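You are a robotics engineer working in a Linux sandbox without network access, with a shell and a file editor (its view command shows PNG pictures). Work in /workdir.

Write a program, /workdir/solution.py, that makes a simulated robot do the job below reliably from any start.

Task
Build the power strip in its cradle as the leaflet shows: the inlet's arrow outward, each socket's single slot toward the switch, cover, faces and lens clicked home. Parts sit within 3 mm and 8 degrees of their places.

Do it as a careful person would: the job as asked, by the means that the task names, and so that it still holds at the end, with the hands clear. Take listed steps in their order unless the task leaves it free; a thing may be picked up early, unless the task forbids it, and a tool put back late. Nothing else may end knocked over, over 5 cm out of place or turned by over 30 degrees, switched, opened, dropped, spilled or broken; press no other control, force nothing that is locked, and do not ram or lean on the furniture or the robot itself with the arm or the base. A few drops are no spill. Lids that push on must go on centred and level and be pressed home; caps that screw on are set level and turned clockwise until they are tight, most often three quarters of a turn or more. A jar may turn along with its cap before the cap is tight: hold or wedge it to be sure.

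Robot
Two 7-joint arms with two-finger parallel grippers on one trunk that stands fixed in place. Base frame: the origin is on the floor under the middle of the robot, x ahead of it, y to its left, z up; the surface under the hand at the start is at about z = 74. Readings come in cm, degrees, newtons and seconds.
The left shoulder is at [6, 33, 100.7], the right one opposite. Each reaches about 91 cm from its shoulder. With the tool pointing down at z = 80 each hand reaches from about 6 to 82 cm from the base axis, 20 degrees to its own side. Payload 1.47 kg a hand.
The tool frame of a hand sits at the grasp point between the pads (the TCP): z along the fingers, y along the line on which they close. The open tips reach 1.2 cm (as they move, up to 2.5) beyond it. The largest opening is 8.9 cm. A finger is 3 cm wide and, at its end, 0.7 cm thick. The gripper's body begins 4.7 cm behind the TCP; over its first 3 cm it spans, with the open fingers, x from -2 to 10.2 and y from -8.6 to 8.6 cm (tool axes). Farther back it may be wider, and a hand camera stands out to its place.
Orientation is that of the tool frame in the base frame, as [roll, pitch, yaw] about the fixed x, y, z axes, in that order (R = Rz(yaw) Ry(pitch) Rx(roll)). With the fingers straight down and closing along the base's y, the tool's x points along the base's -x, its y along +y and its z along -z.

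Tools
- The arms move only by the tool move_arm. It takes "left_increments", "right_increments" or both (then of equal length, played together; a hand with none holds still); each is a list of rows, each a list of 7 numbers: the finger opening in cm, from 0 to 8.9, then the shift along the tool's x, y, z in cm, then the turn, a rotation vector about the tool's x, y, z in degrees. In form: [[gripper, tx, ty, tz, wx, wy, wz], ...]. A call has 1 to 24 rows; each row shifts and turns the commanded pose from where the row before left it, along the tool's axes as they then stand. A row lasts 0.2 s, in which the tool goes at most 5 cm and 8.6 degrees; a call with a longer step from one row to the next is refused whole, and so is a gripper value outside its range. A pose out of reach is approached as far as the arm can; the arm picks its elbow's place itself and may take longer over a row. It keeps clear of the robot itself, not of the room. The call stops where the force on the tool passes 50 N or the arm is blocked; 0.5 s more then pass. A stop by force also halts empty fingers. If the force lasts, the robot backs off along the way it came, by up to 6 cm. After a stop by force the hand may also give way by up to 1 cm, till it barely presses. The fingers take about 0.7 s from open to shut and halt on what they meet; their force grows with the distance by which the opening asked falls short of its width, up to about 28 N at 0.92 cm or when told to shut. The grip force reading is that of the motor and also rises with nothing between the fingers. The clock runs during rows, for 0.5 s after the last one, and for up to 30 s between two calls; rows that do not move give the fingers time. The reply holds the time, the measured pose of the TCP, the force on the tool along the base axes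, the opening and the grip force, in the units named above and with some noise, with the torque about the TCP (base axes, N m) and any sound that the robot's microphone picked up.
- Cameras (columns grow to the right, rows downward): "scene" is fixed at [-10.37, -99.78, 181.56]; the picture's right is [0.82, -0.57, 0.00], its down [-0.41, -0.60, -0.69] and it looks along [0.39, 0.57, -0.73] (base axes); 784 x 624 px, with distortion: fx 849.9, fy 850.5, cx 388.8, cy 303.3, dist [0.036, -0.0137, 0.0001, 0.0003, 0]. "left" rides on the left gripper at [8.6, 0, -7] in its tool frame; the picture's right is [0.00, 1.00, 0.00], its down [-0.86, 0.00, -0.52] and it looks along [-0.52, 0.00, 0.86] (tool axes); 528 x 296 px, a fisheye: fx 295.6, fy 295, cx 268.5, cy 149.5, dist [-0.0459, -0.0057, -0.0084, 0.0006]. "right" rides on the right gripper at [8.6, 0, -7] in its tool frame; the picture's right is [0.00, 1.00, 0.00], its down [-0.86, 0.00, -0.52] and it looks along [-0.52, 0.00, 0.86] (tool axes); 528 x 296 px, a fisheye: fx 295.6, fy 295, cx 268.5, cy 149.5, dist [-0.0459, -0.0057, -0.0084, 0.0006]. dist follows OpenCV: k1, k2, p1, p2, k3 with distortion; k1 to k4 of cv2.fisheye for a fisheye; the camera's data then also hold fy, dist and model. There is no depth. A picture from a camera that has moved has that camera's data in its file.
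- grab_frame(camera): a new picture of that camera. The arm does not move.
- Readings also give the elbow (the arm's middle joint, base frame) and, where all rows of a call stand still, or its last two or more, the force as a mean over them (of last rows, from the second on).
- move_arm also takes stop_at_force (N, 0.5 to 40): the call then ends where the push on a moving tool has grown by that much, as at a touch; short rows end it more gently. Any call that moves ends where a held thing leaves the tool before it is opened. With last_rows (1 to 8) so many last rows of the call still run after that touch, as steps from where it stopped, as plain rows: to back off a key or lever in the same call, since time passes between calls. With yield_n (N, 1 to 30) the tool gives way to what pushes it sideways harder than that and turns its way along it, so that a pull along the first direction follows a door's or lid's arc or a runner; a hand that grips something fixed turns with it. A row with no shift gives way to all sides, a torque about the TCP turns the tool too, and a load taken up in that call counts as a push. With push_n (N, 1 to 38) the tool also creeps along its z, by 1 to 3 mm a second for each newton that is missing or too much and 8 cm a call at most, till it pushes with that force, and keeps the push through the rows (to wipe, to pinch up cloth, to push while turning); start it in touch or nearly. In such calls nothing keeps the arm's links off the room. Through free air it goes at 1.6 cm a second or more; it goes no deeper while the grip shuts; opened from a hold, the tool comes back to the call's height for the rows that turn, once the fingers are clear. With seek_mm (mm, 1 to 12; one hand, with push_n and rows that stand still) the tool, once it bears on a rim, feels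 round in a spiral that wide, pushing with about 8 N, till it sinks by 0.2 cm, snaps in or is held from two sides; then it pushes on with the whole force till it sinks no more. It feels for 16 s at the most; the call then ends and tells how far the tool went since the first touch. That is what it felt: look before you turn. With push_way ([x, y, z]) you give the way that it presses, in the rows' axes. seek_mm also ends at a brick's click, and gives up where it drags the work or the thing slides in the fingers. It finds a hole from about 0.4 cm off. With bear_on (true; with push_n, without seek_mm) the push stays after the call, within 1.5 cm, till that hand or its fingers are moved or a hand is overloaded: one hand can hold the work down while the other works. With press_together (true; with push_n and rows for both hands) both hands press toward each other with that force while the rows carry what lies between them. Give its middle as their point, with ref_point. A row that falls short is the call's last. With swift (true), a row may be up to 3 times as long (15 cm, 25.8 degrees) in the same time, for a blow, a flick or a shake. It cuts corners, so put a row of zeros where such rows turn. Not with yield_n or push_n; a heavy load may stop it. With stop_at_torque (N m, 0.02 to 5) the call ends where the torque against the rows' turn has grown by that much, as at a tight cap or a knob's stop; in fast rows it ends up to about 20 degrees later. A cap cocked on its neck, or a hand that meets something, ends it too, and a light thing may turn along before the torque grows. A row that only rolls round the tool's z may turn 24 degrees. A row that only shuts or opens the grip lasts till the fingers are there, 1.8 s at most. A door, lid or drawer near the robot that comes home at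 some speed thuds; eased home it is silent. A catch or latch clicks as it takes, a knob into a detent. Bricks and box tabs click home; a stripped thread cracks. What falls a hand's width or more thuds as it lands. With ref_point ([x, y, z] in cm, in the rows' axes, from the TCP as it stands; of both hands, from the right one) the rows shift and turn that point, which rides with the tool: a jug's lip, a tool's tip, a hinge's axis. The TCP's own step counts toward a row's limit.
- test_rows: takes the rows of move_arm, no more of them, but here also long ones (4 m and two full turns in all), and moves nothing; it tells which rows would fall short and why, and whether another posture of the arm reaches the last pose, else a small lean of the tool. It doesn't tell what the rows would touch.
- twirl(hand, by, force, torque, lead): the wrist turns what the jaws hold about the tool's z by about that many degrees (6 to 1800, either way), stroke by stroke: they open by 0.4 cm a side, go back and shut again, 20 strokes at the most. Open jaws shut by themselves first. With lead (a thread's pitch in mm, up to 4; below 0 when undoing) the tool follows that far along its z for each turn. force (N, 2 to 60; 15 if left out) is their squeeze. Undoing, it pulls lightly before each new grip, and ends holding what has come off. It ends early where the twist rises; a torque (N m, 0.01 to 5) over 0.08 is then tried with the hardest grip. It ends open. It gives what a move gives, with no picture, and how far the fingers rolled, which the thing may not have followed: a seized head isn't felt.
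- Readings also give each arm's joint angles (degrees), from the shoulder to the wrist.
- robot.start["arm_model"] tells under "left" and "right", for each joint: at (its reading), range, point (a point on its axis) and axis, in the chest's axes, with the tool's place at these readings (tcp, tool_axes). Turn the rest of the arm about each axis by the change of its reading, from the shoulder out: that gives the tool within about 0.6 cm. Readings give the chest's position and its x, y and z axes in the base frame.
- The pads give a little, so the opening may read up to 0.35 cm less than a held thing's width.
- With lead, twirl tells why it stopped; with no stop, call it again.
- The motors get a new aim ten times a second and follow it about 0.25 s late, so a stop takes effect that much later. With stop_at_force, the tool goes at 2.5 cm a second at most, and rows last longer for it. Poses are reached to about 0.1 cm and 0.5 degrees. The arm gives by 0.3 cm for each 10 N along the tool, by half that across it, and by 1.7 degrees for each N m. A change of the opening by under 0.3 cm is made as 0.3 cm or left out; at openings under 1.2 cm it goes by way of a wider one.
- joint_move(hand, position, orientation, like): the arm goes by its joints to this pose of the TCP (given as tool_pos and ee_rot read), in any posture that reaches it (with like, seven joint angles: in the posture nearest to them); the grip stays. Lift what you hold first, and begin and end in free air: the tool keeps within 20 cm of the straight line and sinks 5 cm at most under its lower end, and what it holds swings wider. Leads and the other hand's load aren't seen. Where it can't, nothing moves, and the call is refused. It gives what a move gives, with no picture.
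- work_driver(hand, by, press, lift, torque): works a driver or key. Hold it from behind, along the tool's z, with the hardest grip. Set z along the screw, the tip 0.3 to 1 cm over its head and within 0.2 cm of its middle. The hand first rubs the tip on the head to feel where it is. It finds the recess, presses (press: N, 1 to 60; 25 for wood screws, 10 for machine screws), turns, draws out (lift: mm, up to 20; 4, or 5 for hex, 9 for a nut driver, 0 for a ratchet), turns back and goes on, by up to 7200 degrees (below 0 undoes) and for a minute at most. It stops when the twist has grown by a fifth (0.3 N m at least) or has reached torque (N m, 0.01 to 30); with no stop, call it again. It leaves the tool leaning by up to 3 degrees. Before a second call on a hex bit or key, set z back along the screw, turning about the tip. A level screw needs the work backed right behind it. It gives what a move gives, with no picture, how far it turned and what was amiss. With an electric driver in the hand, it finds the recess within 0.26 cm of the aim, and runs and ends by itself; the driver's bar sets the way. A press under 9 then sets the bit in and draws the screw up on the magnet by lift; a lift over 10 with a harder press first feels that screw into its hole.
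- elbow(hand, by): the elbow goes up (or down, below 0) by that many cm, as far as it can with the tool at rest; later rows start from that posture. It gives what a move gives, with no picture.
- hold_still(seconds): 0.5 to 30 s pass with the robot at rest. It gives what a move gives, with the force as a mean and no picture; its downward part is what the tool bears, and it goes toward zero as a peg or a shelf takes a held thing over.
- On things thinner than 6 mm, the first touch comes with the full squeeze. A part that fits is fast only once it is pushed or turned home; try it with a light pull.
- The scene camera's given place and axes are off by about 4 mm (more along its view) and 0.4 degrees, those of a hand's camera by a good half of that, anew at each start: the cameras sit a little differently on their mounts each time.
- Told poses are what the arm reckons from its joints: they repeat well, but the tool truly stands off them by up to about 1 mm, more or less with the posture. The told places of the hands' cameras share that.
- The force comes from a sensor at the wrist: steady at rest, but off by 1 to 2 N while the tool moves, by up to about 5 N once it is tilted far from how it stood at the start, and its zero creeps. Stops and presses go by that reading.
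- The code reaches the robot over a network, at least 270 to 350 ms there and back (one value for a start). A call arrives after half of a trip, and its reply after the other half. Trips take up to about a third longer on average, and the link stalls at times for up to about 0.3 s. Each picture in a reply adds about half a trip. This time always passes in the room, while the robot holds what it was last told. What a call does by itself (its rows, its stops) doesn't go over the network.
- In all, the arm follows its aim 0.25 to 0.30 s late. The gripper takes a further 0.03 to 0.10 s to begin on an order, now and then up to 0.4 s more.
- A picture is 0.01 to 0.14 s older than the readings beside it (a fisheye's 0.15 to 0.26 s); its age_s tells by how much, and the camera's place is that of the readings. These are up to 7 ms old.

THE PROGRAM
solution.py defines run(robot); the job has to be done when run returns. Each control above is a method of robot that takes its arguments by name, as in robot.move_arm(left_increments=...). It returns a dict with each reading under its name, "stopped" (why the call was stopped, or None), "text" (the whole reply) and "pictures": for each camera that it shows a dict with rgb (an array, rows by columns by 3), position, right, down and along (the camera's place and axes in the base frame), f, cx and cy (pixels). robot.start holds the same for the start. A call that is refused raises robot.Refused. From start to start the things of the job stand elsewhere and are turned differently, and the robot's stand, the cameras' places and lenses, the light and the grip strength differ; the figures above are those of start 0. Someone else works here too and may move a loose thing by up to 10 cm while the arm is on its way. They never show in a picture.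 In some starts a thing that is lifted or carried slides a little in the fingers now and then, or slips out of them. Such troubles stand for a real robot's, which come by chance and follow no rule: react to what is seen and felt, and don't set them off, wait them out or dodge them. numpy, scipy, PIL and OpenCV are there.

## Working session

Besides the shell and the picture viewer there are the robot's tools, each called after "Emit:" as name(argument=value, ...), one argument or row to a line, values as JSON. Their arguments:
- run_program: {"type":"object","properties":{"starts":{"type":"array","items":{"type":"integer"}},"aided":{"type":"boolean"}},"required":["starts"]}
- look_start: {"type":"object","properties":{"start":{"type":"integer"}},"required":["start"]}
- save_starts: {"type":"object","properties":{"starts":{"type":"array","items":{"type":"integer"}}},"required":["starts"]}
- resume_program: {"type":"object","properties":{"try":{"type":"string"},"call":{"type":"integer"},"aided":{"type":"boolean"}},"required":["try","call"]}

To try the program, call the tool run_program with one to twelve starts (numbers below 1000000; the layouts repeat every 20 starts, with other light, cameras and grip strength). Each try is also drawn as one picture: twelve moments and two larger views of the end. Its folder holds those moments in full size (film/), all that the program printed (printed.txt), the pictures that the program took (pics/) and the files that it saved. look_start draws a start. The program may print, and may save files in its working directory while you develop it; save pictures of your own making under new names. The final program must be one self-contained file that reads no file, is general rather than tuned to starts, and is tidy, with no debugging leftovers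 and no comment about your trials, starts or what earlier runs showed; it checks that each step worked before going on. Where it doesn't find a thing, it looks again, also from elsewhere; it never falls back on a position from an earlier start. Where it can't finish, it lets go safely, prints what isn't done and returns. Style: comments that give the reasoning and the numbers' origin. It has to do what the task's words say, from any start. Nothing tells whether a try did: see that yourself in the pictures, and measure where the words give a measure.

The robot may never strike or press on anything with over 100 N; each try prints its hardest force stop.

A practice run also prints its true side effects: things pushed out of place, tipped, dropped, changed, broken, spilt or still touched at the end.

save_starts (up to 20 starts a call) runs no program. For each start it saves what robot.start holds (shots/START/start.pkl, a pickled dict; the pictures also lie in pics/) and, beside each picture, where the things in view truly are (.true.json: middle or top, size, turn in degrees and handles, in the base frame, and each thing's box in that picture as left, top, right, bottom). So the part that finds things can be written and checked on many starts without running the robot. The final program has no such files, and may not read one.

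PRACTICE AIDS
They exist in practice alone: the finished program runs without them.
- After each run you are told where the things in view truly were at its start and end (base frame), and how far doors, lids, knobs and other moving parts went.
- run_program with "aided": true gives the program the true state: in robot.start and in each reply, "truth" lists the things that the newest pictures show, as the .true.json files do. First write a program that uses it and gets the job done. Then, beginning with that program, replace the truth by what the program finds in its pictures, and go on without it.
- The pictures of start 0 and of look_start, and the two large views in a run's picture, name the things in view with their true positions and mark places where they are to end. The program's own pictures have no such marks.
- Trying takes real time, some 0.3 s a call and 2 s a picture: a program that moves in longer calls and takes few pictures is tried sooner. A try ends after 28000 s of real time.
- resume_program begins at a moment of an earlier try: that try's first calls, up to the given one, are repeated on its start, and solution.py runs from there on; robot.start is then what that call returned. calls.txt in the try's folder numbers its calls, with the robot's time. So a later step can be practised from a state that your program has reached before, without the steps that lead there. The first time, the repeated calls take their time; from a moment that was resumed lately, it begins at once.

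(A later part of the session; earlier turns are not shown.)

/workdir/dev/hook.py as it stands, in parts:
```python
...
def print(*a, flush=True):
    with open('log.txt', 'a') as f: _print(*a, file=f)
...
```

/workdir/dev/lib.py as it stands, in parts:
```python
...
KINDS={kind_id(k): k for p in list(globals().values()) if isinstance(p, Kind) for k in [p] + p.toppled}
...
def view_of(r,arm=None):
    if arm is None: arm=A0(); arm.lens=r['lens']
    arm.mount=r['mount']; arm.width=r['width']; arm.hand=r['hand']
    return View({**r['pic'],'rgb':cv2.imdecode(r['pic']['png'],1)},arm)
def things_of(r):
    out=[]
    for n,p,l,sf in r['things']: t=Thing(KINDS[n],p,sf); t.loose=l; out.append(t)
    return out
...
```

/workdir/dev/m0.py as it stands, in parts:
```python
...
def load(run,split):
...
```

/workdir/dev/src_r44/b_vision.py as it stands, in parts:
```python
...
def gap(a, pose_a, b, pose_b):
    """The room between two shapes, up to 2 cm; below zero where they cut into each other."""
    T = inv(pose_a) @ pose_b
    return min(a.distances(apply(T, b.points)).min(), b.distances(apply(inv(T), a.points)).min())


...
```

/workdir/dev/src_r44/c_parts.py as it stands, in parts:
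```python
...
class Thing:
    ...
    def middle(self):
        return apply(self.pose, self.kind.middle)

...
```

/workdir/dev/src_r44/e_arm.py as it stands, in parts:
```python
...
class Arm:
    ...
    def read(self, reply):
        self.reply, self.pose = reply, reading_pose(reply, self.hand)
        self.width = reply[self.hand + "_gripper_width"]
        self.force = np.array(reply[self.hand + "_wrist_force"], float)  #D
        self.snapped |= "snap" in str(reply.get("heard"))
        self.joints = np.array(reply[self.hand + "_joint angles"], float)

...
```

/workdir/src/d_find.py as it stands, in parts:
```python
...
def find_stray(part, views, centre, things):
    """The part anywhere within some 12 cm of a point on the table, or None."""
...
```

```bash
cd /workdir && cat src/g_hands.py; cat dev/w3.py; cat dev/lg.sh
```

```text
# --------------------------------------------------------------------------------------------------
# Moving the hands about over the table, and taking stock of it
# --------------------------------------------------------------------------------------------------

TOUCH = 6.0  # newtons; the force reading is off by up to 2 while the tool moves
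CLEAR = 7.0  # travelling height of the lowest point; the switch in the strip stands 5.5 cm high
DOWN = 31.0  # the lean at which a hand's camera looks straight down


class Hands:
    def __init__(self, robot):
        self.arms = [Arm(robot, "right"), Arm(robot, "left")]
        self.bench = Bench(74.0)  # the task's rough height, until a touch has measured it
        self.working = None  # the arm that is over the table; the other one waits at its side
        self.last_seen = {}  # for each kind of part, where to look first if one goes missing

    def bodies(self, arm, T):
        """The hand and what it holds, as (shape, pose), with the tool at T."""
        load = [(arm.load[0].kind.shape, T @ arm.load[1])] if arm.load else []
        return [(hand_shape(round(arm.opening if not load else arm.width, 1)), T)] + load

    def raised(self, arm, T, height=CLEAR):
        lowest = min(apply(pose, shape.points)[:, 2].min() for shape, pose in self.bodies(arm, T))
        return shift(z=max(0.0, self.bench.level + height - lowest)) @ T

    def route(self, arm, start, end):
        """A way between two raised poses, or None.

        At either end the hand may move off to one side, and comes upright if it goes far. That gets it
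        round the leaflet and the arm's own limits, and keeps a load over bare table rather than over the
        open strip and the other parts.
        """

        def room(T):
            return min(self.bench.room_to_stands(*body) for body in self.bodies(arm, T))

        def exits(T):
            steps = [apply(turn(z=way), (by, 0, 0)) for by in (7, 12, 20, 30) for way in range(0, 360, 45)]
            aside = [tool_pose(T[:3, 3] + d, heading(T), lean_of(T) * (norm(d) < 15)) for d in steps]
            return [T] + [self.raised(arm, pose) for pose in aside]

        @functools.lru_cache(None)
        def leg(i, j):
            """The poses from one stop to another, or None if the hand cannot go that way."""
            if i == j:
                return []
            if not all(arm.kinematics.reaches(stops[k]) for k in (i, j) if k not in (0, last)):
                return None
            path = arm.course(stops[i], stops[j])
            free = all(room(T) > need for T in path) and all(arm.kinematics.reaches(T, 0.3) for T in path[1::2])
            return path if free else None

        @functools.lru_cache(None)
        def cost(i, j):
            line = np.linspace(stops[i][:2, 3], stops[j][:2, 3], 25)
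            crowded = np.clip(2 - self.bench.at(spaces, line) / 3, 0, 1).mean()  # within 3 to 6 cm of something
            return (2 + norm(line[-1] - line[0]) * (1 + 4 * crowded * bool(arm.load))) * (i != j)

        need, spaces = min(1.5, room(start) - 0.15, room(end) - 0.15), self.bench.spaces()
        stops = exits(start) + exits(end)
        last = len(stops) // 2
        ways = [((0, i), (i, j), (j, last)) for i in range(last) for j in range(last, 2 * last)]
        for way in sorted(ways, key=lambda way: sum(cost(*pair) for pair in way)):
            if all(leg(*way[k]) is not None for k in (0, 2, 1)):
                return sum((leg(*pair) for pair in way), [])
            if leg.cache_info().currsize > 250:
                break
        return None

    def travel(self, arm, T):
        """To over T. One arm at a time works over the table, and one that has wound up unwinds at its side first."""
        if self.working not in (None, arm):
            self.park()
        elif arm.wound_up and not arm.load and norm((T - arm.aim)[:2, 3]) > 10:
            with contextlib.suppress(Trouble):
                self.park()
        self.working = arm
        self.cross(arm, T)

    def cross(self, arm, T):
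        """Straight up, then across to over T."""
        start = self.raised(arm, arm.aim)
        if start[2, 3] > arm.aim[2, 3] + 0.3:
            arm.go(between(arm.aim, start, 2.5))
        path = self.route(arm, arm.aim, self.raised(arm, T))
        if path is None:
            raise NoWay(f"there is no free way for the {arm.hand} hand")
        start = arm.aim
        stopped = arm.play(path)
        arm.lift_elbow()
        if stopped:
            arm.go(arm.course(arm.aim, start))
            raise Trouble(f"the {arm.hand} hand was stopped: {stopped}")

    def waiting_pose(self, arm, around=180):
        spot = arm.kinematics.shoulder + (27, 17 * arm.side, 0)
        return tool_pose((spot[0], spot[1], self.bench.level + 32), arm.kinematics.azimuth(shift(*spot)) + around)

    def park(self):
        """To the arm's side. If it has wound up, it may not be able to turn its hand on the way."""
        arm = self.working
        if arm:
            around = np.clip((heading(arm.aim) - arm.kinematics.azimuth(arm.aim)) % 360, 30, 330)
            self.cross(arm, self.waiting_pose(arm, around if arm.wound_up else 180))
            if arm.wound_up:
                with contextlib.suppress(arm.robot.Refused):
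                    arm.swing(self.waiting_pose(arm))
        self.working = None

    def look_from(self, arm, T):
        self.travel(arm, T)
        if arm.aim[2, 3] > T[2, 3] + 0.5 and arm.sink(T, TOUCH) > 0.4:
            raise Trouble("the hand met something on its way down to look")
        return arm.look()

    def viewpoint(self, arm, point, distance, around, lean):
        """The tool's pose that has the point in the middle of the picture, or None if it cannot be there.

        around is the hand's heading, counted from where its camera is on the shoulder's side.
        """
        T = tool_pose((0, 0, 0), arm.kinematics.azimuth(shift(*point)) + around, lean)
        T = shift(*(point - apply(T @ arm.mount, (0, 0, distance)))) @ T
        free = self.bench.room(hand_shape(OPEN), T) > 1.5
        return T if free and arm.kinematics.reaches(T) and arm.kinematics.reaches(self.raised(arm, T)) else None

    def survey(self):
        """Pictures straight down from 48 cm, where the fingertips pass over anything up to 35 cm high."""
        views = []
        for arm in self.arms:
            arm.opening = OPEN
            arm.rise(max(0.0, self.bench.level + 38 - arm.pose[2, 3]))
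        for arm in sorted(self.arms, key=lambda a: -a.side * a.pose[1, 3]):
            arm.swing(shift(z=6) @ self.waiting_pose(arm))
        for arm in self.arms[::-1]:
            # The fingers hide the near third of a picture, so one covers 32 cm along x and 80 along y.
            for x, y in ([(x, 27) for x in (27, 47, 67)] if arm.side > 0 else
                         [(x, -42) for x in (27, 47, 67)] + [(x, -10) for x in (67, 47, 27)]):
                point = np.array([x, y, self.bench.level])
                around = 180 - arm.kinematics.azimuth(shift(*point))
                T = self.viewpoint(arm, point, 48, around, DOWN if x > 30 else 15)
                if T is not None:
                    views.append(self.look_from(arm, T))
        self.bench.note_all(views)
        return views

    def look_at(self, point, distance, yaws, leans):
        """A picture with the point in its middle, by the nearer hand if it can; None if neither can."""
        arms = sorted(self.arms, key=lambda a: norm(a.kinematics.shoulder - point) - 15 * (a is self.working))
        for arm, lean, yaw in itertools.product(arms, leans, yaws):
            T = self.viewpoint(arm, point, distance, yaw - arm.kinematics.azimuth(shift(*point)), lean)
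            if T is not None:
                arm.opening = OPEN
                with contextlib.suppress(NoWay):
                    return self.look_from(arm, T)
        return None

    def resolve_doubts(self):
        """From one side a toppled part may be a plain box, so it is looked at over all four corners.

        A long one may also seem to lie flat when it leans on something.
        """
        for thing in [t for t in self.bench.things if t.might_be]:
            if thing.kind.long:
                self.bench.things.remove(thing)
                self.look_on_things(thing.kind.part, thing.middle[:2], thing)
            else:
                yaws = sorted((heading(thing.pose) + np.array([45, 135, 225, 315])) % 360)
                views = [self.look_at(thing.middle, 16, [yaw], (-10, 5, 20)) for yaw in yaws]
                if any(views):
                    self.bench.identify(thing, list(filter(None, views)))
            thing.might_be, thing.seen_from = None, 0.0  # if out of reach, it is taken for what it seems

    def look_on_table(self, kind, spot):
        view = self.look_at(np.append(spot, self.bench.level), 30 + 8 * kind.long,
                            (180, 150, 210, 120, 240, 60, 300), (DOWN, 0, 55))
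        if view:
            self.bench.note(view)
            self.resolve_doubts()

    def look_on_things(self, part, spot, seeming=None):
        """For a part that has fallen on the strip or leans on something: from above and from all round."""
        point, far = np.append(spot, self.bench.level), 10 * part.long
        views = [self.look_at(point + (0, 0, 2), 26 + far, [yaw], (DOWN, 15)) for yaw in (180, 90)]
        views += [self.look_at(point + (0, 0, 2), 20 + far, [yaw], (5, 20)) for yaw in (45, 135, 225, 315)]
        views = list(filter(None, views))
        for v in views: dbg_view("stray", v, self.bench.things, kind=part.name, where=point)  #D
        # Pieces of a long part may have passed for small ones of its colour.
        unsure = [t for k in SMALL_KINDS if part.long and k.telltale & part.telltale for t in self.bench.loose(k)]
        found = len(views) > 2 and find_stray(part, views, point, [t for t in self.bench.things if t not in unsure])
        if found and self.bench.over_table(found):
            self.bench.forget(t for t in unsure if gap(t.kind.shape, t.pose, found.kind.shape, found.pose) < 0.5)
            self.bench.things.append(found)
        elif seeming:
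            self.bench.things.append(seeming)
        if found: dbg_view("found", views[-1], [found])  #D

    def search(self, kind, near):
        """Look for one more thing of the kind: round a place, then in ever wider rings, then along the strip."""
        known, self.bench.upset, near = len(self.bench.all_of(kind)), kind, near[:2]
        grid = sorted(itertools.product((32, 50, 68, 82), range(-70, 71, 20)), key=lambda spot: norm(spot - near))
        looks = [(self.look_on_table, spot) for spot in [near, near - (8, 0), near + (8, 0), *grid]]
        for cradle in self.bench.all_of(CRADLE):
            looks.insert(3 if kind.long else 7, (self.look_on_things, near))  # small parts bounce farther
            looks += [(self.look_on_things, apply(cradle.pose, (x, 0, 0))[:2]) for x in (-9, 9)]
        for look, spot in looks:
            look(kind, spot)
            if len(self.bench.all_of(kind)) > known:
                return
        raise Trouble(f"no {kind.name} was found")

    def touch_level(self, arm, cradle):
        """The table's height, from a touch of the shut fingertips on the cradle's plate."""
        spot = apply(cradle.pose, (-6, 0, PLATE + tip_reach(0)))
        T = tool_pose(spot, arm.kinematics.azimuth(shift(*spot)) + 180)
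        arm.opening = 0.0
        self.travel(arm, T)
        arm.sink(shift(z=1.0) @ T, TOUCH)
        high = arm.sink(T, 3.0, beyond=1.0, step=0.1)
        dbg("level", arm.hand, high, arm.force)  #D
        arm.rise(3.0)
        arm.opening = OPEN
        if abs(high) > 0.8:
            raise Trouble("the cradle's plate was not felt")
        return self.bench.level + high

    def calibrate(self, arm, cradle, views):
        """Find how the camera truly sits on the hand, from the cradle seen from several sides and heights."""
        views = [v for v in views if v.arm is arm]
        for end, rounds in ((-14, (90, 180, 270)), (14, (240, 120))):
            for around in rounds:
                T = self.viewpoint(arm, apply(cradle.pose, (end, 0, PLATE)), 15.5, around, 0)
                if T is not None:
                    with contextlib.suppress(NoWay):
                        views.append(self.look_from(arm, T))

        def placed(x):
            return cradle.moved([x[6], x[7], 0, 0, 0, x[8]])

        terms = [(v, CRADLE.shape, lambda x, told=v.told: inv(told @ twist(x[:6])) @ placed(x)) for v in views]
        x, fit = fit_edges(terms, [0.3] * 6 + [0.5, 0.5, 1.0])  # the task puts the mounting within 3 mm, 0.3 degrees
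        arm.lens, cradle.pose = x[:6], placed(x)
        dbg("calibrated", arm.hand, x, fit, len(views), cradle.pose[:3, 3], heading(cradle.pose))  #D
        for v in views: dbg_view("cal", v, [cradle])  #D

    def take_stock(self):
        """Find everything, then measure the table's height and the cameras, and go over the pictures again."""
        views = self.survey()
        if not self.bench.all_of(CRADLE):
            self.search(CRADLE, np.array([50.0, 0.0]))
        cradle = self.bench.all_of(CRADLE)[0]
        level = self.touch_level(self.arms[0], cradle)
        cradle.pose = shift(z=level - self.bench.level) @ cradle.pose
        for arm in self.arms[::-1]:
            self.calibrate(arm, cradle, views)
        self.bench = Bench(level)
        self.bench.things.append(cradle)
        self.bench.note_all(views)
        dbg_things(self.bench.things)  #D
        return cradle
exec(open('/workdir/dev/lib.py').read())
import re, os, multiprocessing as mp, warnings
warnings.simplefilter('ignore'); exec(os.environ.get('X',''))
MSG=[]
def dbg(*a): MSG.append(a)
CASES=[c for f in sorted(glob.glob('/workdir/dev/cases/*.pkl')) if re.search(sys.argv[1],f) for c in pickle.load(open(f,'rb'))]
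_ff=fit_freely; ALL=[]
def fit_freely(*a): r=_ff(*a); ALL.append(r); return r
def desc(t,c): T=t.pose@t.kind.lie; return 'err %s yaw %.0f tilt %.0f'%((t.middle-c['truth'][0]).round(1) if c['truth'] else t.middle,np.degrees(np.arctan2(T[1,0],T[0,0])),np.degrees(np.arccos(T[2,2])))
def one(i):
    c=CASES[i]; t0=time.process_time(); part=KINDS[c['part']]; things=things_of(c); ALL.clear()
    V=[view_of(r) for r in c['views']]; t=find_stray(part,V,c['centre'],things); m=MSG[-1][1]
    A=sorted(ALL,key=lambda f:-f[1]); o=[f for f in A if norm(f[0].middle-A[0][0].middle)>.7 or abs(f[0].pose[:3,2]@A[0][0].pose[:3,2]-1)>.2 or part.turns==1 and f[0].pose[:3,0]@A[0][0].pose[:3,0]<0]
    if os.environ.get('DRAW'): sheet([draw(v,[t or A[0][0]],1.5) for v in V],2)
    return '%s %s %s | %s %s sc %.0f own %.2f | next %s %.0fs'%(c['id'],c['part'],c['truth'] and c['truth'][1:],t and kind_id(t.kind)[-7:],desc(t or A[0][0],c),A[0][1],m[3][0] if m else -1,o and '%.0f %s'%(o[0][1],desc(o[0][0],c)),time.process_time()-t0)
if __name__=='__main__':
    cv2.setNumThreads(1)
    with mp.Pool(2) as p:
        for m in p.imap(one,range(len(CASES))): print(m,flush=True)
#!/bin/bash
# lg.sh RUN START [from line] [n]
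grep -v "^    \.\|elbow\|^Trying again\|  thing \|calibrated\|stand \[\|swing\|^Looking" /workdir/runs/$(printf %03d $1)_start$2/log.txt | sed 's/np.float64//g; s/array//; s/\(\.[0-9][0-9]\)[0-9]*/\1/g; s/  */ /g' | cut -c1-150 | tail -n +${3:-1} | head -${4:-70}
```

```bash
cd /workdir && cat dev/lib.py | head -80; cat > /tmp/t1.py <<'EOF'
exec(open('/workdir/dev/lib.py').read())
import warnings; warnings.simplefilter('ignore')
def dbg(*a): pass
c=pickle.load(open(glob.glob('/workdir/dev/cases/44_26_183*')[0],'rb'))[0]
things=things_of(c); part=KINDS[c['part']]
_ff=fit_freely; ALL=[]
def fit_freely(*a): r=_ff(*a); ALL.append(r); return r
V=[view_of(r) for r in c['views']]
find_stray(part,V,c['centre'],things)
A=sorted(ALL,key=lambda f:-f[1])
for f,s in A[:3]:
    print(f.middle,s,[(t.kind.name,t.middle.round(1),round(gap(t.kind.shape,t.pose,part.shape,f.pose),2)) for t in things if gap(t.kind.shape,t.pose,part.shape,f.pose)<0.2])
print(c['truth'])
EOF
OMP_NUM_THREADS=1 python3 /tmp/t1.py
```

```text
import pickle,json,sys,glob,time
for f in sorted(glob.glob('/workdir/src/*.py')): exec(compile(open(f).read(),f,'exec'))
np.set_printoptions(precision=2,suppress=True,linewidth=200)
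NAMES={'lower shell':SHELL,'strip cover':COVER,'contact rail':RAIL,'mains inlet':INLET,'rocker switch':SWITCH,'sleeved resistor':RESISTOR,'contact block':BLOCK,'safety shutter':SHUTTER,'socket face':FACE}
class FakeArm:
    def __init__(s,st,h):
        s.lens=np.zeros(6); s.width=8.9; p=st['pictures'][h]
        T=shift(*st[h+'_tool_pos']); T[:3,:3]=Rotation.from_euler('xyz',st[h+'_ee_rot'],degrees=True).as_matrix()
        C=shift(*p['position']); C[:3,:3]=Rotation.from_matrix(np.array([p['right'],p['down'],p['along']]).T).as_matrix()
        s.mount=inv(T)@C
def draw(v,things,scale=2,gam=.8,label=True):
    im=cv2.resize((255*(v.rgb/255.)**gam).astype(np.uint8),None,fx=scale,fy=scale,interpolation=cv2.INTER_CUBIC)
    for t in things:
        idx,_,uv,n=seen_edges(v,t.kind.shape,inv(v.pose)@t.pose)
        for u in uv: cv2.circle(im,tuple(int(round(a*16)) for a in (u+.5)*scale-.5),8,(255,0,255),-1,cv2.LINE_AA,4)
        if label and len(uv): cv2.putText(im,t.kind.name.split()[-1][:5],tuple(int(a) for a in uv.min(0)*scale),0,.45,(255,255,0),1)
    return im
def sheet(ims,cols,fn='/tmp/a.png'):
    ims=list(ims)+[ims[0]*0]*(-len(ims)%cols)
    cv2.imwrite(fn,np.vstack([np.hstack(ims[i:i+cols]) for i in range(0,len(ims),cols)])[...,::-1])
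PAL=np.zeros((65,3),np.uint8); PAL[[1,2,4,8,16,32,64]]=[(40,80,160),(220,220,220),(60,60,60),(255,0,0),(230,180,0),(0,220,0),(160,0,160)]
def dbg(*a): print(*[round(float(x), 2) if isinstance(x, (float, np.floating)) else x for x in a])
def dbg_view(*a,**k): pass
def dbg_terms(*a): pass
def dbg_things(*a): pass
def dbg_state(*a): pass
def kind_id(k): return k.name if k.part is k else k.part.name if k.stray else '%s %d' % (k.name, k.part.toppled.index(k))
KINDS={kind_id(k): k for p in list(globals().values()) if isinstance(p, Kind) for k in [p] + p.toppled}
class A0: pass
def records(run):
    d=glob.glob('/workdir/runs/%03d_*'%run)[0]; out=[]
    with open(d+'/log.pkl','rb') as f:
        while True:
            try: out.append(pickle.load(f))
            except EOFError: return out
def view_of(r,arm=None):
    if arm is None: arm=A0(); arm.lens=r['lens']
    arm.mount=r['mount']; arm.width=r['width']; arm.hand=r['hand']
    return View({**r['pic'],'rgb':cv2.imdecode(r['pic']['png'],1)},arm)
def things_of(r):
    out=[]
    for n,p,l,sf in r['things']: t=Thing(KINDS[n],p,sf); t.loose=l; out.append(t)
    return out
class _U(pickle.Unpickler):
    def persistent_load(s,i):
        if i in ('robot','refused'): return None
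        if i[:4]=='cls:': return globals()[i[4:]]
        return KINDS[i[5:]]
def rundir(run): return glob.glob('/workdir/runs/%03d_*'%run if isinstance(run,int) else '/workdir/runs/%03d_start%d'%run)[0]
def state(run,k=0):
    fs=sorted(glob.glob(rundir(run)+'/state*.pkl')); j=Job.__new__(Job); j.__dict__.update(_U(open(fs[k],'rb')).load()); j.bench.upset=None; j.trims={}; j.tried=[]; [setattr(t,'might_be',None) for t in j.bench.things]; return j
def records(run):
    out=[]
    with open(rundir(run)+'/log.pkl','rb') as f:
        while True:
            try: out.append(pickle.load(f))
            except EOFError: return out
def dbg_find(*a): pass
def rs(s): return tuple(map(int,s.split(':'))) if ':' in s else int(s)
def dbg_tries(*a): pass
[60.27 17.24 75.33] 486.8570753129526 [('cradle', array([61.8, -3.4, 74.7]), np.float64(0.01)), ('resistor', array([59.4, 17.8, 74.5]), np.float64(-0.73))]
[60.28 17.2  75.35] 486.2211972121222 [('cradle', array([61.8, -3.4, 74.7]), np.float64(-0.1)), ('resistor', array([59.4, 17.8, 74.5]), np.float64(-0.69))]
[60.28 17.2  75.35] 484.5823255042782 [('cradle', array([61.8, -3.4, 74.7]), np.float64(-0.1)), ('resistor', array([59.4, 17.8, 74.5]), np.float64(-0.69))]
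(array([60.3, 17.2, 75.4]), -90.0, 104)
```

```bash
cd /workdir && cat src/c_parts.py | sed -n 1,228p
```

```text
# --------------------------------------------------------------------------------------------------
# The kit. Sizes were taken from hand-camera pictures of the parts. A part's frame has z = 0 at its
# foot and x along the finished strip, with the switch end at -x.
# --------------------------------------------------------------------------------------------------

TABLE, LIGHT, DARK, RED, AMBER, GREEN, TAKEN = 1, 2, 4, 8, 16, 32, 64  # colour classes, as bits
PITCH, SOCKETS = 5.2, (-2.6, 2.6, 7.8, 13.0)
INLET_X, SWITCH_X, LAMP_X = -14.2, -10.2, -6.8
RAIL_X, RAIL_Y = 5.01, 1.9
PLATE, FLOOR, RIM, LID = 0.75, 0.3, 1.1, 3.1  # heights of the cradle's plate, the shell's floor and rim, the cover
SIDES = (-1, 1)


def walls(sx, sy, thick, z0, z1, x=0.0):
    """Four walls round a pocket of sx by sy."""
    return ([box(thick, sy + 2 * thick, z0, z1, x + s * (sx + thick) / 2) for s in SIDES]
            + [box(sx + 2 * thick, thick, z0, z1, x, s * (sy + thick) / 2) for s in SIDES])


def patch(sx, sy, z, x=0.0, y=0.0, angle=0.0):
    """The corners of a rectangle on a level face."""
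    corners = [(u * sx / 2, v * sy / 2, 0) for u, v in ((-1, -1), (1, -1), (1, 1), (-1, 1))]
    return apply(shift(x, y, z) @ turn(z=angle), corners)


class Kind:
    """One sort of thing: its edges, its coloured patches, and how it can be taken.

    It is looked for where its telltale colours show. turns is how many ways round it looks the same.
    A grip is (turn of the hand from closing along the part's y, width between the pads, height of the
    fingertips over its foot, place along its x); spare grips serve only to bring it nearer.
    """

    def __init__(self, name, shape, paint, telltale=None, count=1, turns=2, grips=(), spare_grips=()):
        self.name, self.shape, self.paint, self.telltale = name, shape, paint, telltale or paint[0][1]
        self.count, self.turns, self.grips, self.spare_grips = count, turns, list(grips), list(spare_grips)
        self.size = shape.high - shape.low
        self.length = float(self.size.max())
        self.long, self.small = self.length > 9, self.length < 9  # each thing is under 5 cm or 10 cm and more
        self.middle = (shape.high + shape.low) / 2
        self.part, self.lie = self, np.eye(4)  # the kind that it is when upright, and that one's pose in this
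        self.toppled = []  # the ways in which it may come to lie after a fall, each a kind of its own

    def lying(self, tilt, turns, angles):
        """The kind that it is when tilted so. angles are the turns of a hand that is to take it."""
        corners = apply(tilt, np.vstack(self.shape.solids))
        low, high = corners.min(0), corners.max(0)
        lie, size = shift(*-(low + high)[:2] / 2, -low[2]) @ tilt, high - low

        def grip(angle, along=0):
            return angle, size[1 - angle // 90 % 2], max(0.1, min(size[2] / 2 - 0.1, 0.25), size[2] - 2.0), along

        paint = [(apply(lie, corners), colour) for corners, colour in self.paint]
        spare = [grip(0, x) for x in (-3, 3, -6, 6)] if self.long else [grip(90)] * (90 not in angles)
        kind = Kind("toppled " + self.name, self.shape.placed(lie), paint, self.telltale, turns=turns,
                    grips=map(grip, angles), spare_grips=spare)
        kind.part, kind.lie = self, lie
        return kind

    def resembles(self, other):
        return bool(self.telltale & other.telltale) and self.long == other.long

    @property
    def stray(self):
        """Whether it lies in none of the ways in which it can on a bare table."""
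        return self is not self.part and self not in self.part.toppled


def cradle_kind():
    plate, mark = box(38.0, 9.2, 0, PLATE), patch(1.17, 0.77, PLATE, -10.0, -4.0)
    guides = [box(0.6, 6.8, PLATE, 1.45, s * 16.35, 0, (0.2 * (s > 0), 0.2 * (s < 0), 0, 0), 0.2) for s in SIDES]
    guides += [box(4.75, 0.55, PLATE, 1.45, s * 13.88, u * 3.125, (0, 0, 0.2 * (u > 0), 0.2 * (u < 0)), 0.2)
               for s in SIDES for u in SIDES]
    shape = Shape([plate] + guides, [mark], step=0.3, rounding=0.08)
    return Kind("cradle", shape, [(plate, LIGHT)] + [(g, DARK | LIGHT) for g in guides] + [(mark, RED)], turns=1)


def shell_kind():
    solids = [box(31.9, 5.5, 0.05, FLOOR)] + walls(31.4, 5.0, 0.3, 0.1, RIM)
    pockets = [(2.26, 3.06, 0.82, INLET_X), (2.06, 2.66, 1.04, SWITCH_X), (1.08, 2.28, 1.4, LAMP_X)]
    for sx, sy, top, x in pockets + [(3.05, 2.66, 0.72, x) for x in SOCKETS]:
        solids += walls(sx, sy, 0.23, 0.1, top, x)
    for s in SIDES:
        solids += [box(1.22, 0.24, 0.2, 1.8, x, s * 2.37) for x in (-8.6, 5.4)]  # the cover's catches
        solids += [box(0.82, 0.19, 0.2, RIM, x, s * RAIL_Y + u * 0.345) for x in (0.0, 10.4) for u in SIDES]
        solids += [box(0.21, 0.56, 0.2, RIM, RAIL_X + u * 10.17, s * RAIL_Y) for u in SIDES]
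        solids += [box(0.35, 0.35, 0.2, 1.8, u * 15.43, s * 2.34) for u in SIDES]
    return Kind("shell", Shape(solids, step=0.3, plain=[0]), [(box(32.0, 5.6, 0, RIM), LIGHT)], turns=1,
                grips=[(0, 5.6, 0.2, x) for x in (0.0, -2.0, 2.0, -4.5, 4.5)])


def cover_kind():
    body = box(32.0, 5.6, 0, LID)
    holes = [patch(3.6, 3.2, LID, x) for x in SOCKETS]
    holes += [patch(0.92, 0.92, LID, LAMP_X), patch(2.19, 2.78, LID, SWITCH_X)]
    paint = [(body, LIGHT)] + [(h, TABLE | DARK) for h in holes]
    return Kind("cover", Shape([body], holes + [patch(31.4, 5.0, 0)], step=0.3, rounding=0.3), paint, turns=1,
                grips=[(0, 5.6, 1.2, x) for x in (0.0, -2.0, 2.0, -4.5, 4.5)])


def plain_kind(name, paint, prints=(), rounding=0.0, **more):
    """A thing whose coloured solids are all there is to its shape."""
    solids = [corners for corners, _ in paint if np.ptp(corners[:, 2]) > 0]
    return Kind(name, Shape(solids, prints, step=0.3 if np.ptp(solids[0][:, 0]) > 9 else 0.12, rounding=rounding),
                paint, **more)


METAL = AMBER | DARK | GREEN  # brass mirrors the table from the side
ARROW = np.array([(-0.77, 0, 3.0), (0.65, -0.66, 3.0), (0.65, 0.66, 3.0)])
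PINS = [patch(0.62, 0.22, -1.1, z, y)[:, ::-1] for y, z in ((-0.67, 1.58), (0, 2.04), (0.67, 1.58))]
SLOTS = [patch(0.89, 0.26, 1.48, -0.79)] + [patch(0.89, 0.26, 1.48, 0.51, s * 0.75, -30 * s) for s in SIDES]
COPPER = [patch(1.2, 0.4, 1.7, x) for x in (-7.8, -2.6, 2.6, 7.8)]  # over a rail's top edge, 0.9 cm down its sides
COPPER += [patch(1.2, 0.9, s * 0.2, x, 1.25)[:, [0, 2, 1]] for x in (-7.8, -2.6, 2.6, 7.8) for s in SIDES]
ON_REST = [shift(0, s * RAIL_Y, 0.4) for s in SIDES]

CRADLE, SHELL, COVER = cradle_kind(), shell_kind(), cover_kind()
# A rail is taken beside the shell's catch at its middle, and no deeper than the shell's rim allows.
RAIL = plain_kind("rail", [(box(20.0, 0.4, 0, 1.7), METAL)], COPPER, telltale=AMBER, count=2,
                  grips=[(0, 0.4, 0.95, x) for x in (-2.2, 2.2, -2.8, 2.8)],
                  spare_grips=[(0, 0.4, 0.95, x) for x in (-5, 5, -8, 8)])
REST = plain_kind("rail rest", [(box(10.0, 5.55, 0, 0.42), METAL)]
                  + [(box(1.2, 5.6, 0.42, 1.08, s * 4.4), METAL) for s in SIDES])
RACK = plain_kind("rails on their rest", REST.paint + [(apply(T, RAIL.paint[0][0]), METAL) for T in ON_REST],
                  telltale=AMBER)
INLET = plain_kind("inlet", [(box(2.2, 3.0, 0, 3.0), DARK), (ARROW, LIGHT)], [ARROW] + PINS, turns=1,
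                   grips=[(90, 2.2, 1.6, 0), (0, 3.0, 1.6, 0)])
SWITCH = plain_kind("switch", [(box(2.0, 2.6, 0, 4.03, 0, 0, (0.2,) * 4, 0.2), DARK), (box(1.5, 2.1, 4.03, 4.4), RED)],
                    telltale=DARK | RED, grips=[(0, 2.6, 2.2, 0), (90, 2.0, 2.4, 0)])
RESISTOR = plain_kind("resistor", [(drum(0.5, -1.0, 1.0)[:, [0, 2, 1]] + (0, 0, 0.5), RED)],
                      grips=[(90, 1.0, 0.27, 0)], spare_grips=[(0, 3.8, 0.15, 0)])
BLOCK = plain_kind("contact block", [(box(3.0, 2.6, 0, 1.7), DARK | AMBER)]
                   + [(w, DARK) for w in walls(1.68, 2.22, 0.2, 1.7, 2.04)] + [(box(1.0, 2.68, 0.7, 1.6), METAL)],
                   telltale=DARK, count=4, grips=[(90, 3.0, 0.85, 0), (0, 2.65, 0.5, 0)])
SHUTTER = plain_kind("shutter", [(box(1.41, 2.01, 0.05, 1.2, 0, 0, (0.15,) * 4, 0.17), AMBER)], count=4,
                     grips=[(0, 2.0, 0.55, 0), (90, 1.4, 0.55, 0)])
FACE = plain_kind("socket face", [(box(4.42, 4.2, 0.63, 1.48), LIGHT), (box(3.5, 3.1, 0, 0.63), LIGHT | DARK)], SLOTS,
                  rounding=0.18, count=4, turns=1, grips=[(0, 4.2, 0.87, 0), (90, 4.4, 0.87, 0)])
LENS = plain_kind("lens", [(drum(0.755, 0.64, 1.44), GREEN), (drum(0.41, 0, 0.64), GREEN | DARK)], turns=12,
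                  grips=[(a, 1.5, 0.8, 0) for a in range(0, 180, 30)])
SMALL_KINDS = (INLET, SWITCH, RESISTOR, BLOCK, SHUTTER, FACE, LENS)
for part in (RAIL, COVER):
    part.toppled = [part.lying(turn(x=90) @ turn(z=side), 1, [0]) for side in range(0, 360 // part.turns, 180)]
    part.toppled.append(part.lying(turn(x=180), part.turns, [0]))
# A small toppled part is taken from the sides from which a lean of the hand can tip it toward its feet.
for part in (INLET, SWITCH, BLOCK, SHUTTER, FACE, LENS):
    part.toppled = [part.lying(turn(y=-90) @ turn(z=side), 1, [0]) for side in range(0, 360 // part.turns, 90)]
    part.toppled.append(part.lying(turn(x=180), part.turns, range(0, 360, 90)))


class Thing:
    def __init__(self, kind, pose, seen_from=0.0):
        self.kind, self.pose = kind, pose
        self.seen_from = seen_from  # how far off the camera was that told what it is; 0 if that is certain
        self.might_be = None  # the kind of part, missing and perhaps toppled, that it could be mistaken for
        self.loose = kind is not CRADLE

    @property
    def middle(self):
        return apply(self.pose, self.kind.middle)

    def moved(self, x):
        """Its pose after a shift and a turn about its middle (six numbers, base axes)."""
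        return shift(*self.middle) @ twist(x) @ shift(*-self.middle) @ self.pose

    def apart(self, other):
        """How far its worst corner is from that of another thing of its kind."""
        corners = np.vstack(self.kind.shape.solids)
        return norm(apply(self.pose, corners) - apply(other.pose, corners), axis=1).max()

    def as_tilted(self):
        """A long part as the kind whose way of lying it is nearest to. The hand tilts to match the rest.

        It does not roll for a thin rail, since one finger would be on the table before the other got there.
        """
        ways = [Thing(kind, self.pose @ turn(z=180 * i) @ inv(kind.lie))
                for kind in [self.kind] + self.kind.toppled for i in range(self.kind.turns)]
        best = max(ways, key=lambda thing: thing.pose[2, 2])
        roll = np.degrees(np.arcsin(best.pose[2, 1])) * (self.kind is RAIL)
        kind = best.kind if abs(roll) < 12 else RAIL.lying(turn(x=roll) @ best.kind.lie, 1, [0])
        return Thing(kind, best.pose @ shift(*best.kind.middle) @ turn(x=-roll) @ shift(*-kind.middle))

    def as_stray(self):
        """A small tilted part as a level thing of a kind of its own, with y the best way to close on it."""
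        part, axes = self.kind, self.pose[:3, :3].T
        if part in (RESISTOR, LENS):  # square to the axis of what is round
            x, y, _ = np.cross(axes[1 if part is RESISTOR else 2], (0, 0, 1))
        else:
            x, y, _ = min(axes, key=lambda axis: abs(axis[2]))
        kind = part.lying(turn(z=np.degrees(np.arctan2(x, y))) @ self.pose, 1, [0])
        kind.spare_grips *= part is not RESISTOR  # its leads stand out at the ends
        return Thing(kind, self.pose @ inv(kind.lie))


# --------------------------------------------------------------------------------------------------
# The hand, in the tool's frame. Sizes are the task's, filled in from the other hand's pictures.
# --------------------------------------------------------------------------------------------------

def tip_reach(width):
    """How far the tips stand beyond the TCP: they swing on 5.47 cm links (found by touch)."""
    return 2.54 - 5.47 + np.sqrt(5.47 ** 2 - (width / 2 - 0.95) ** 2)


def finger_solids(width, more=0.0):
    """Pad, rib and links of both fingers, all grown by more."""
    tip, solids = tip_reach(width), []
    for s in SIDES:
        def slab(wide, inner, outer, z):
            return [(x * (wide + more), s * (width / 2 + y), tip + z + more)
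                    for x in SIDES for y in (inner - more, outer + more)]
        solids += [slab(1.5, 0, 0.68, 0) + slab(1.5, 0, 0.68, -4.5),
                   slab(1.2, 0.6, 1.3, -1.0) + slab(1.2, 0.6, 1.3, -4.5),
                   slab(1.9, 0.1, 1.6, -3.9) + slab(1.9, -0.3, 5.2 - 0.12 * width, -6.6)]
    return [np.array(s) for s in solids]


@functools.lru_cache(None)
def finger_shape(width):
    """What the fingers hide from the camera, with a margin for its blur and its mounting."""
    return Shape(finger_solids(width, 0.15), step=0.5)


@functools.lru_cache(None)
def hand_shape(width):
    body = [box(4.0, 17.2, -9.0, -5.2), box(7.2, 11.2, -14.0, -4.7), box(3.0, 6.0, -14.0, -9.0, -5.0),
            box(7.0, 5.0, -11.0, -5.2, 6.8), box(10.0, 10.0, -30.0, -14.0)]
    return Shape(finger_solids(width) + body, step=0.4)
```

```bash
cd /workdir && grep -n "TROUBLE" runs/044_start31/log.txt | cut -c1-140 | tail -14; N=$(dev/lg.sh 44 31 1 5000 | grep -n "not home" | tail -1 | cut -d: -f1); dev/lg.sh 44 31 $((N-8)) 50
```

```text
301:[226] TROUBLE the contact block slipped out of the fingers 
360:[282] TROUBLE the contact block slipped out of the fingers 
628:[471] TROUBLE the socket face slipped out of the fingers over its seat
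633:[474] TROUBLE the socket face is not home 
642:[482] TROUBLE the toppled socket face is not between the fingers 
650:[488] TROUBLE the toppled socket face is not between the fingers 
658:[494] TROUBLE the toppled socket face is not between the fingers 
672:[506] TROUBLE the toppled socket face is not between the fingers 
680:[512] TROUBLE the toppled socket face is not between the fingers 
688:[518] TROUBLE the toppled socket face is not between the fingers 
696:[524] TROUBLE the toppled socket face is not between the fingers 
[464] PLAN socket face insert right [ 41.09 -28.55 74.77] yaw 129.7 lean -0.0 4.2 6.0 [51.77 -5.94 78.28]
[466] close socket face [ 41.11 -28.75 74.77] 128.88 0.94
[468] bottom [0.01 0.06 0. ] 0.09 0.73
[469] held 4.2 [-0.1 -0.08 0.1 0.2 -0.1 -0.06]
[471] DROPPED socket face 1 [51.81 -5.97 80.9 ]
[471] TROUBLE the socket face slipped out of the fingers over its seat
[474] strip [0.01 0.05 0.01] 0.85
[474] after socket face [ 0.48 -0.44 0.06 4.63 -13. 3.22] 1.0 0.56
[474] TROUBLE the socket face is not home 
[477] PLAN toppled socket face tip right [44.68 -6.07 74.77] yaw 2.73 lean -25.0 4.42 6.22 [40.52 -0.53 76.13]
[480] close toppled socket face [45.3 -5.94 74.77] -87.34 0.41
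[482] bottom [-0.01 0.17 -0. ] 0.17 0.31
[482] TROUBLE the toppled socket face is not between the fingers 
[483] PLAN toppled socket face tip right [45.3 -5.94 74.77] yaw 2.66 lean -25.0 4.42 6.22 [40.52 -0.53 76.13]
[486] close toppled socket face [45.31 -6.19 74.77] -87.66 0.41
[488] bottom [ 0.04 -0.17 -0. ] 0.47 0.32
[488] TROUBLE the toppled socket face is not between the fingers 
[489] PLAN toppled socket face tip right [45.31 -6.19 74.77] yaw 2.34 lean -25.0 4.42 6.22 [40.52 -0.53 76.13]
[492] close toppled socket face [45.26 -5.95 74.77] -87.27 0.39
[494] bottom [ 0.04 0.17 -0. ] 0.04 0.31
[494] TROUBLE the toppled socket face is not between the fingers 
[495] PLAN toppled socket face tip right [45.26 -5.95 74.77] yaw 2.73 lean -25.0 4.42 6.22 [40.52 -0.53 76.13]
[498] close toppled socket face [45.26 -5.97 74.77] -87.19 0.38
[501] PLAN toppled socket face tip right [44.91 -6.09 74.77] yaw 2.12 lean -25.0 4.42 6.22 [40.52 -0.53 76.13]
[504] close toppled socket face [45.31 -6.2 74.77] -87.49 0.39
[506] bottom [-0.02 -0.13 -0. ] 0.31 0.31
[506] TROUBLE the toppled socket face is not between the fingers 
[507] PLAN toppled socket face tip right [45.31 -6.2 74.77] yaw 2.51 lean -25.0 4.42 6.22 [40.52 -0.53 76.13]
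[510] close toppled socket face [45.29 -6.19 74.77] -87.61 0.4
[512] bottom [ 0.03 -0.13 -0. ] 0.34 0.3
[512] TROUBLE the toppled socket face is not between the fingers 
[513] PLAN toppled socket face tip right [45.29 -6.19 74.77] yaw 2.39 lean -25.0 4.42 6.22 [40.52 -0.53 76.13]
[516] close toppled socket face [45.27 -5.95 74.77] -87.25 0.41
[518] bottom [ 0.02 -0.38 -0. ] 0.47 0.32
[518] TROUBLE the toppled socket face is not between the fingers 
[519] PLAN toppled socket face tip right [45.27 -5.95 74.77] yaw 2.75 lean -25.0 4.42 6.22 [40.52 -0.53 76.13]
[522] close toppled socket face [45.29 -5.98 74.77] -86.89 0.4
[524] bottom [ 0.02 0.24 -0. ] -0.24 0.3
[524] TROUBLE the toppled socket face is not between the fingers 
[525] Traceback (most recent call last):
 File "solution.py", line 2343, in run
 action()
 ~~~~~~^^
 File "solution.py", line 2331, in build
 self.attempt(self.next_step)
 ~~~~~~~~~~~~^^^^^^^^^^^^^^^^
 File "solution.py", line 2316, in attempt
 raise Trouble(trouble) from None
<run_path>.Trouble: the toppled socket face is not between the fingers
```

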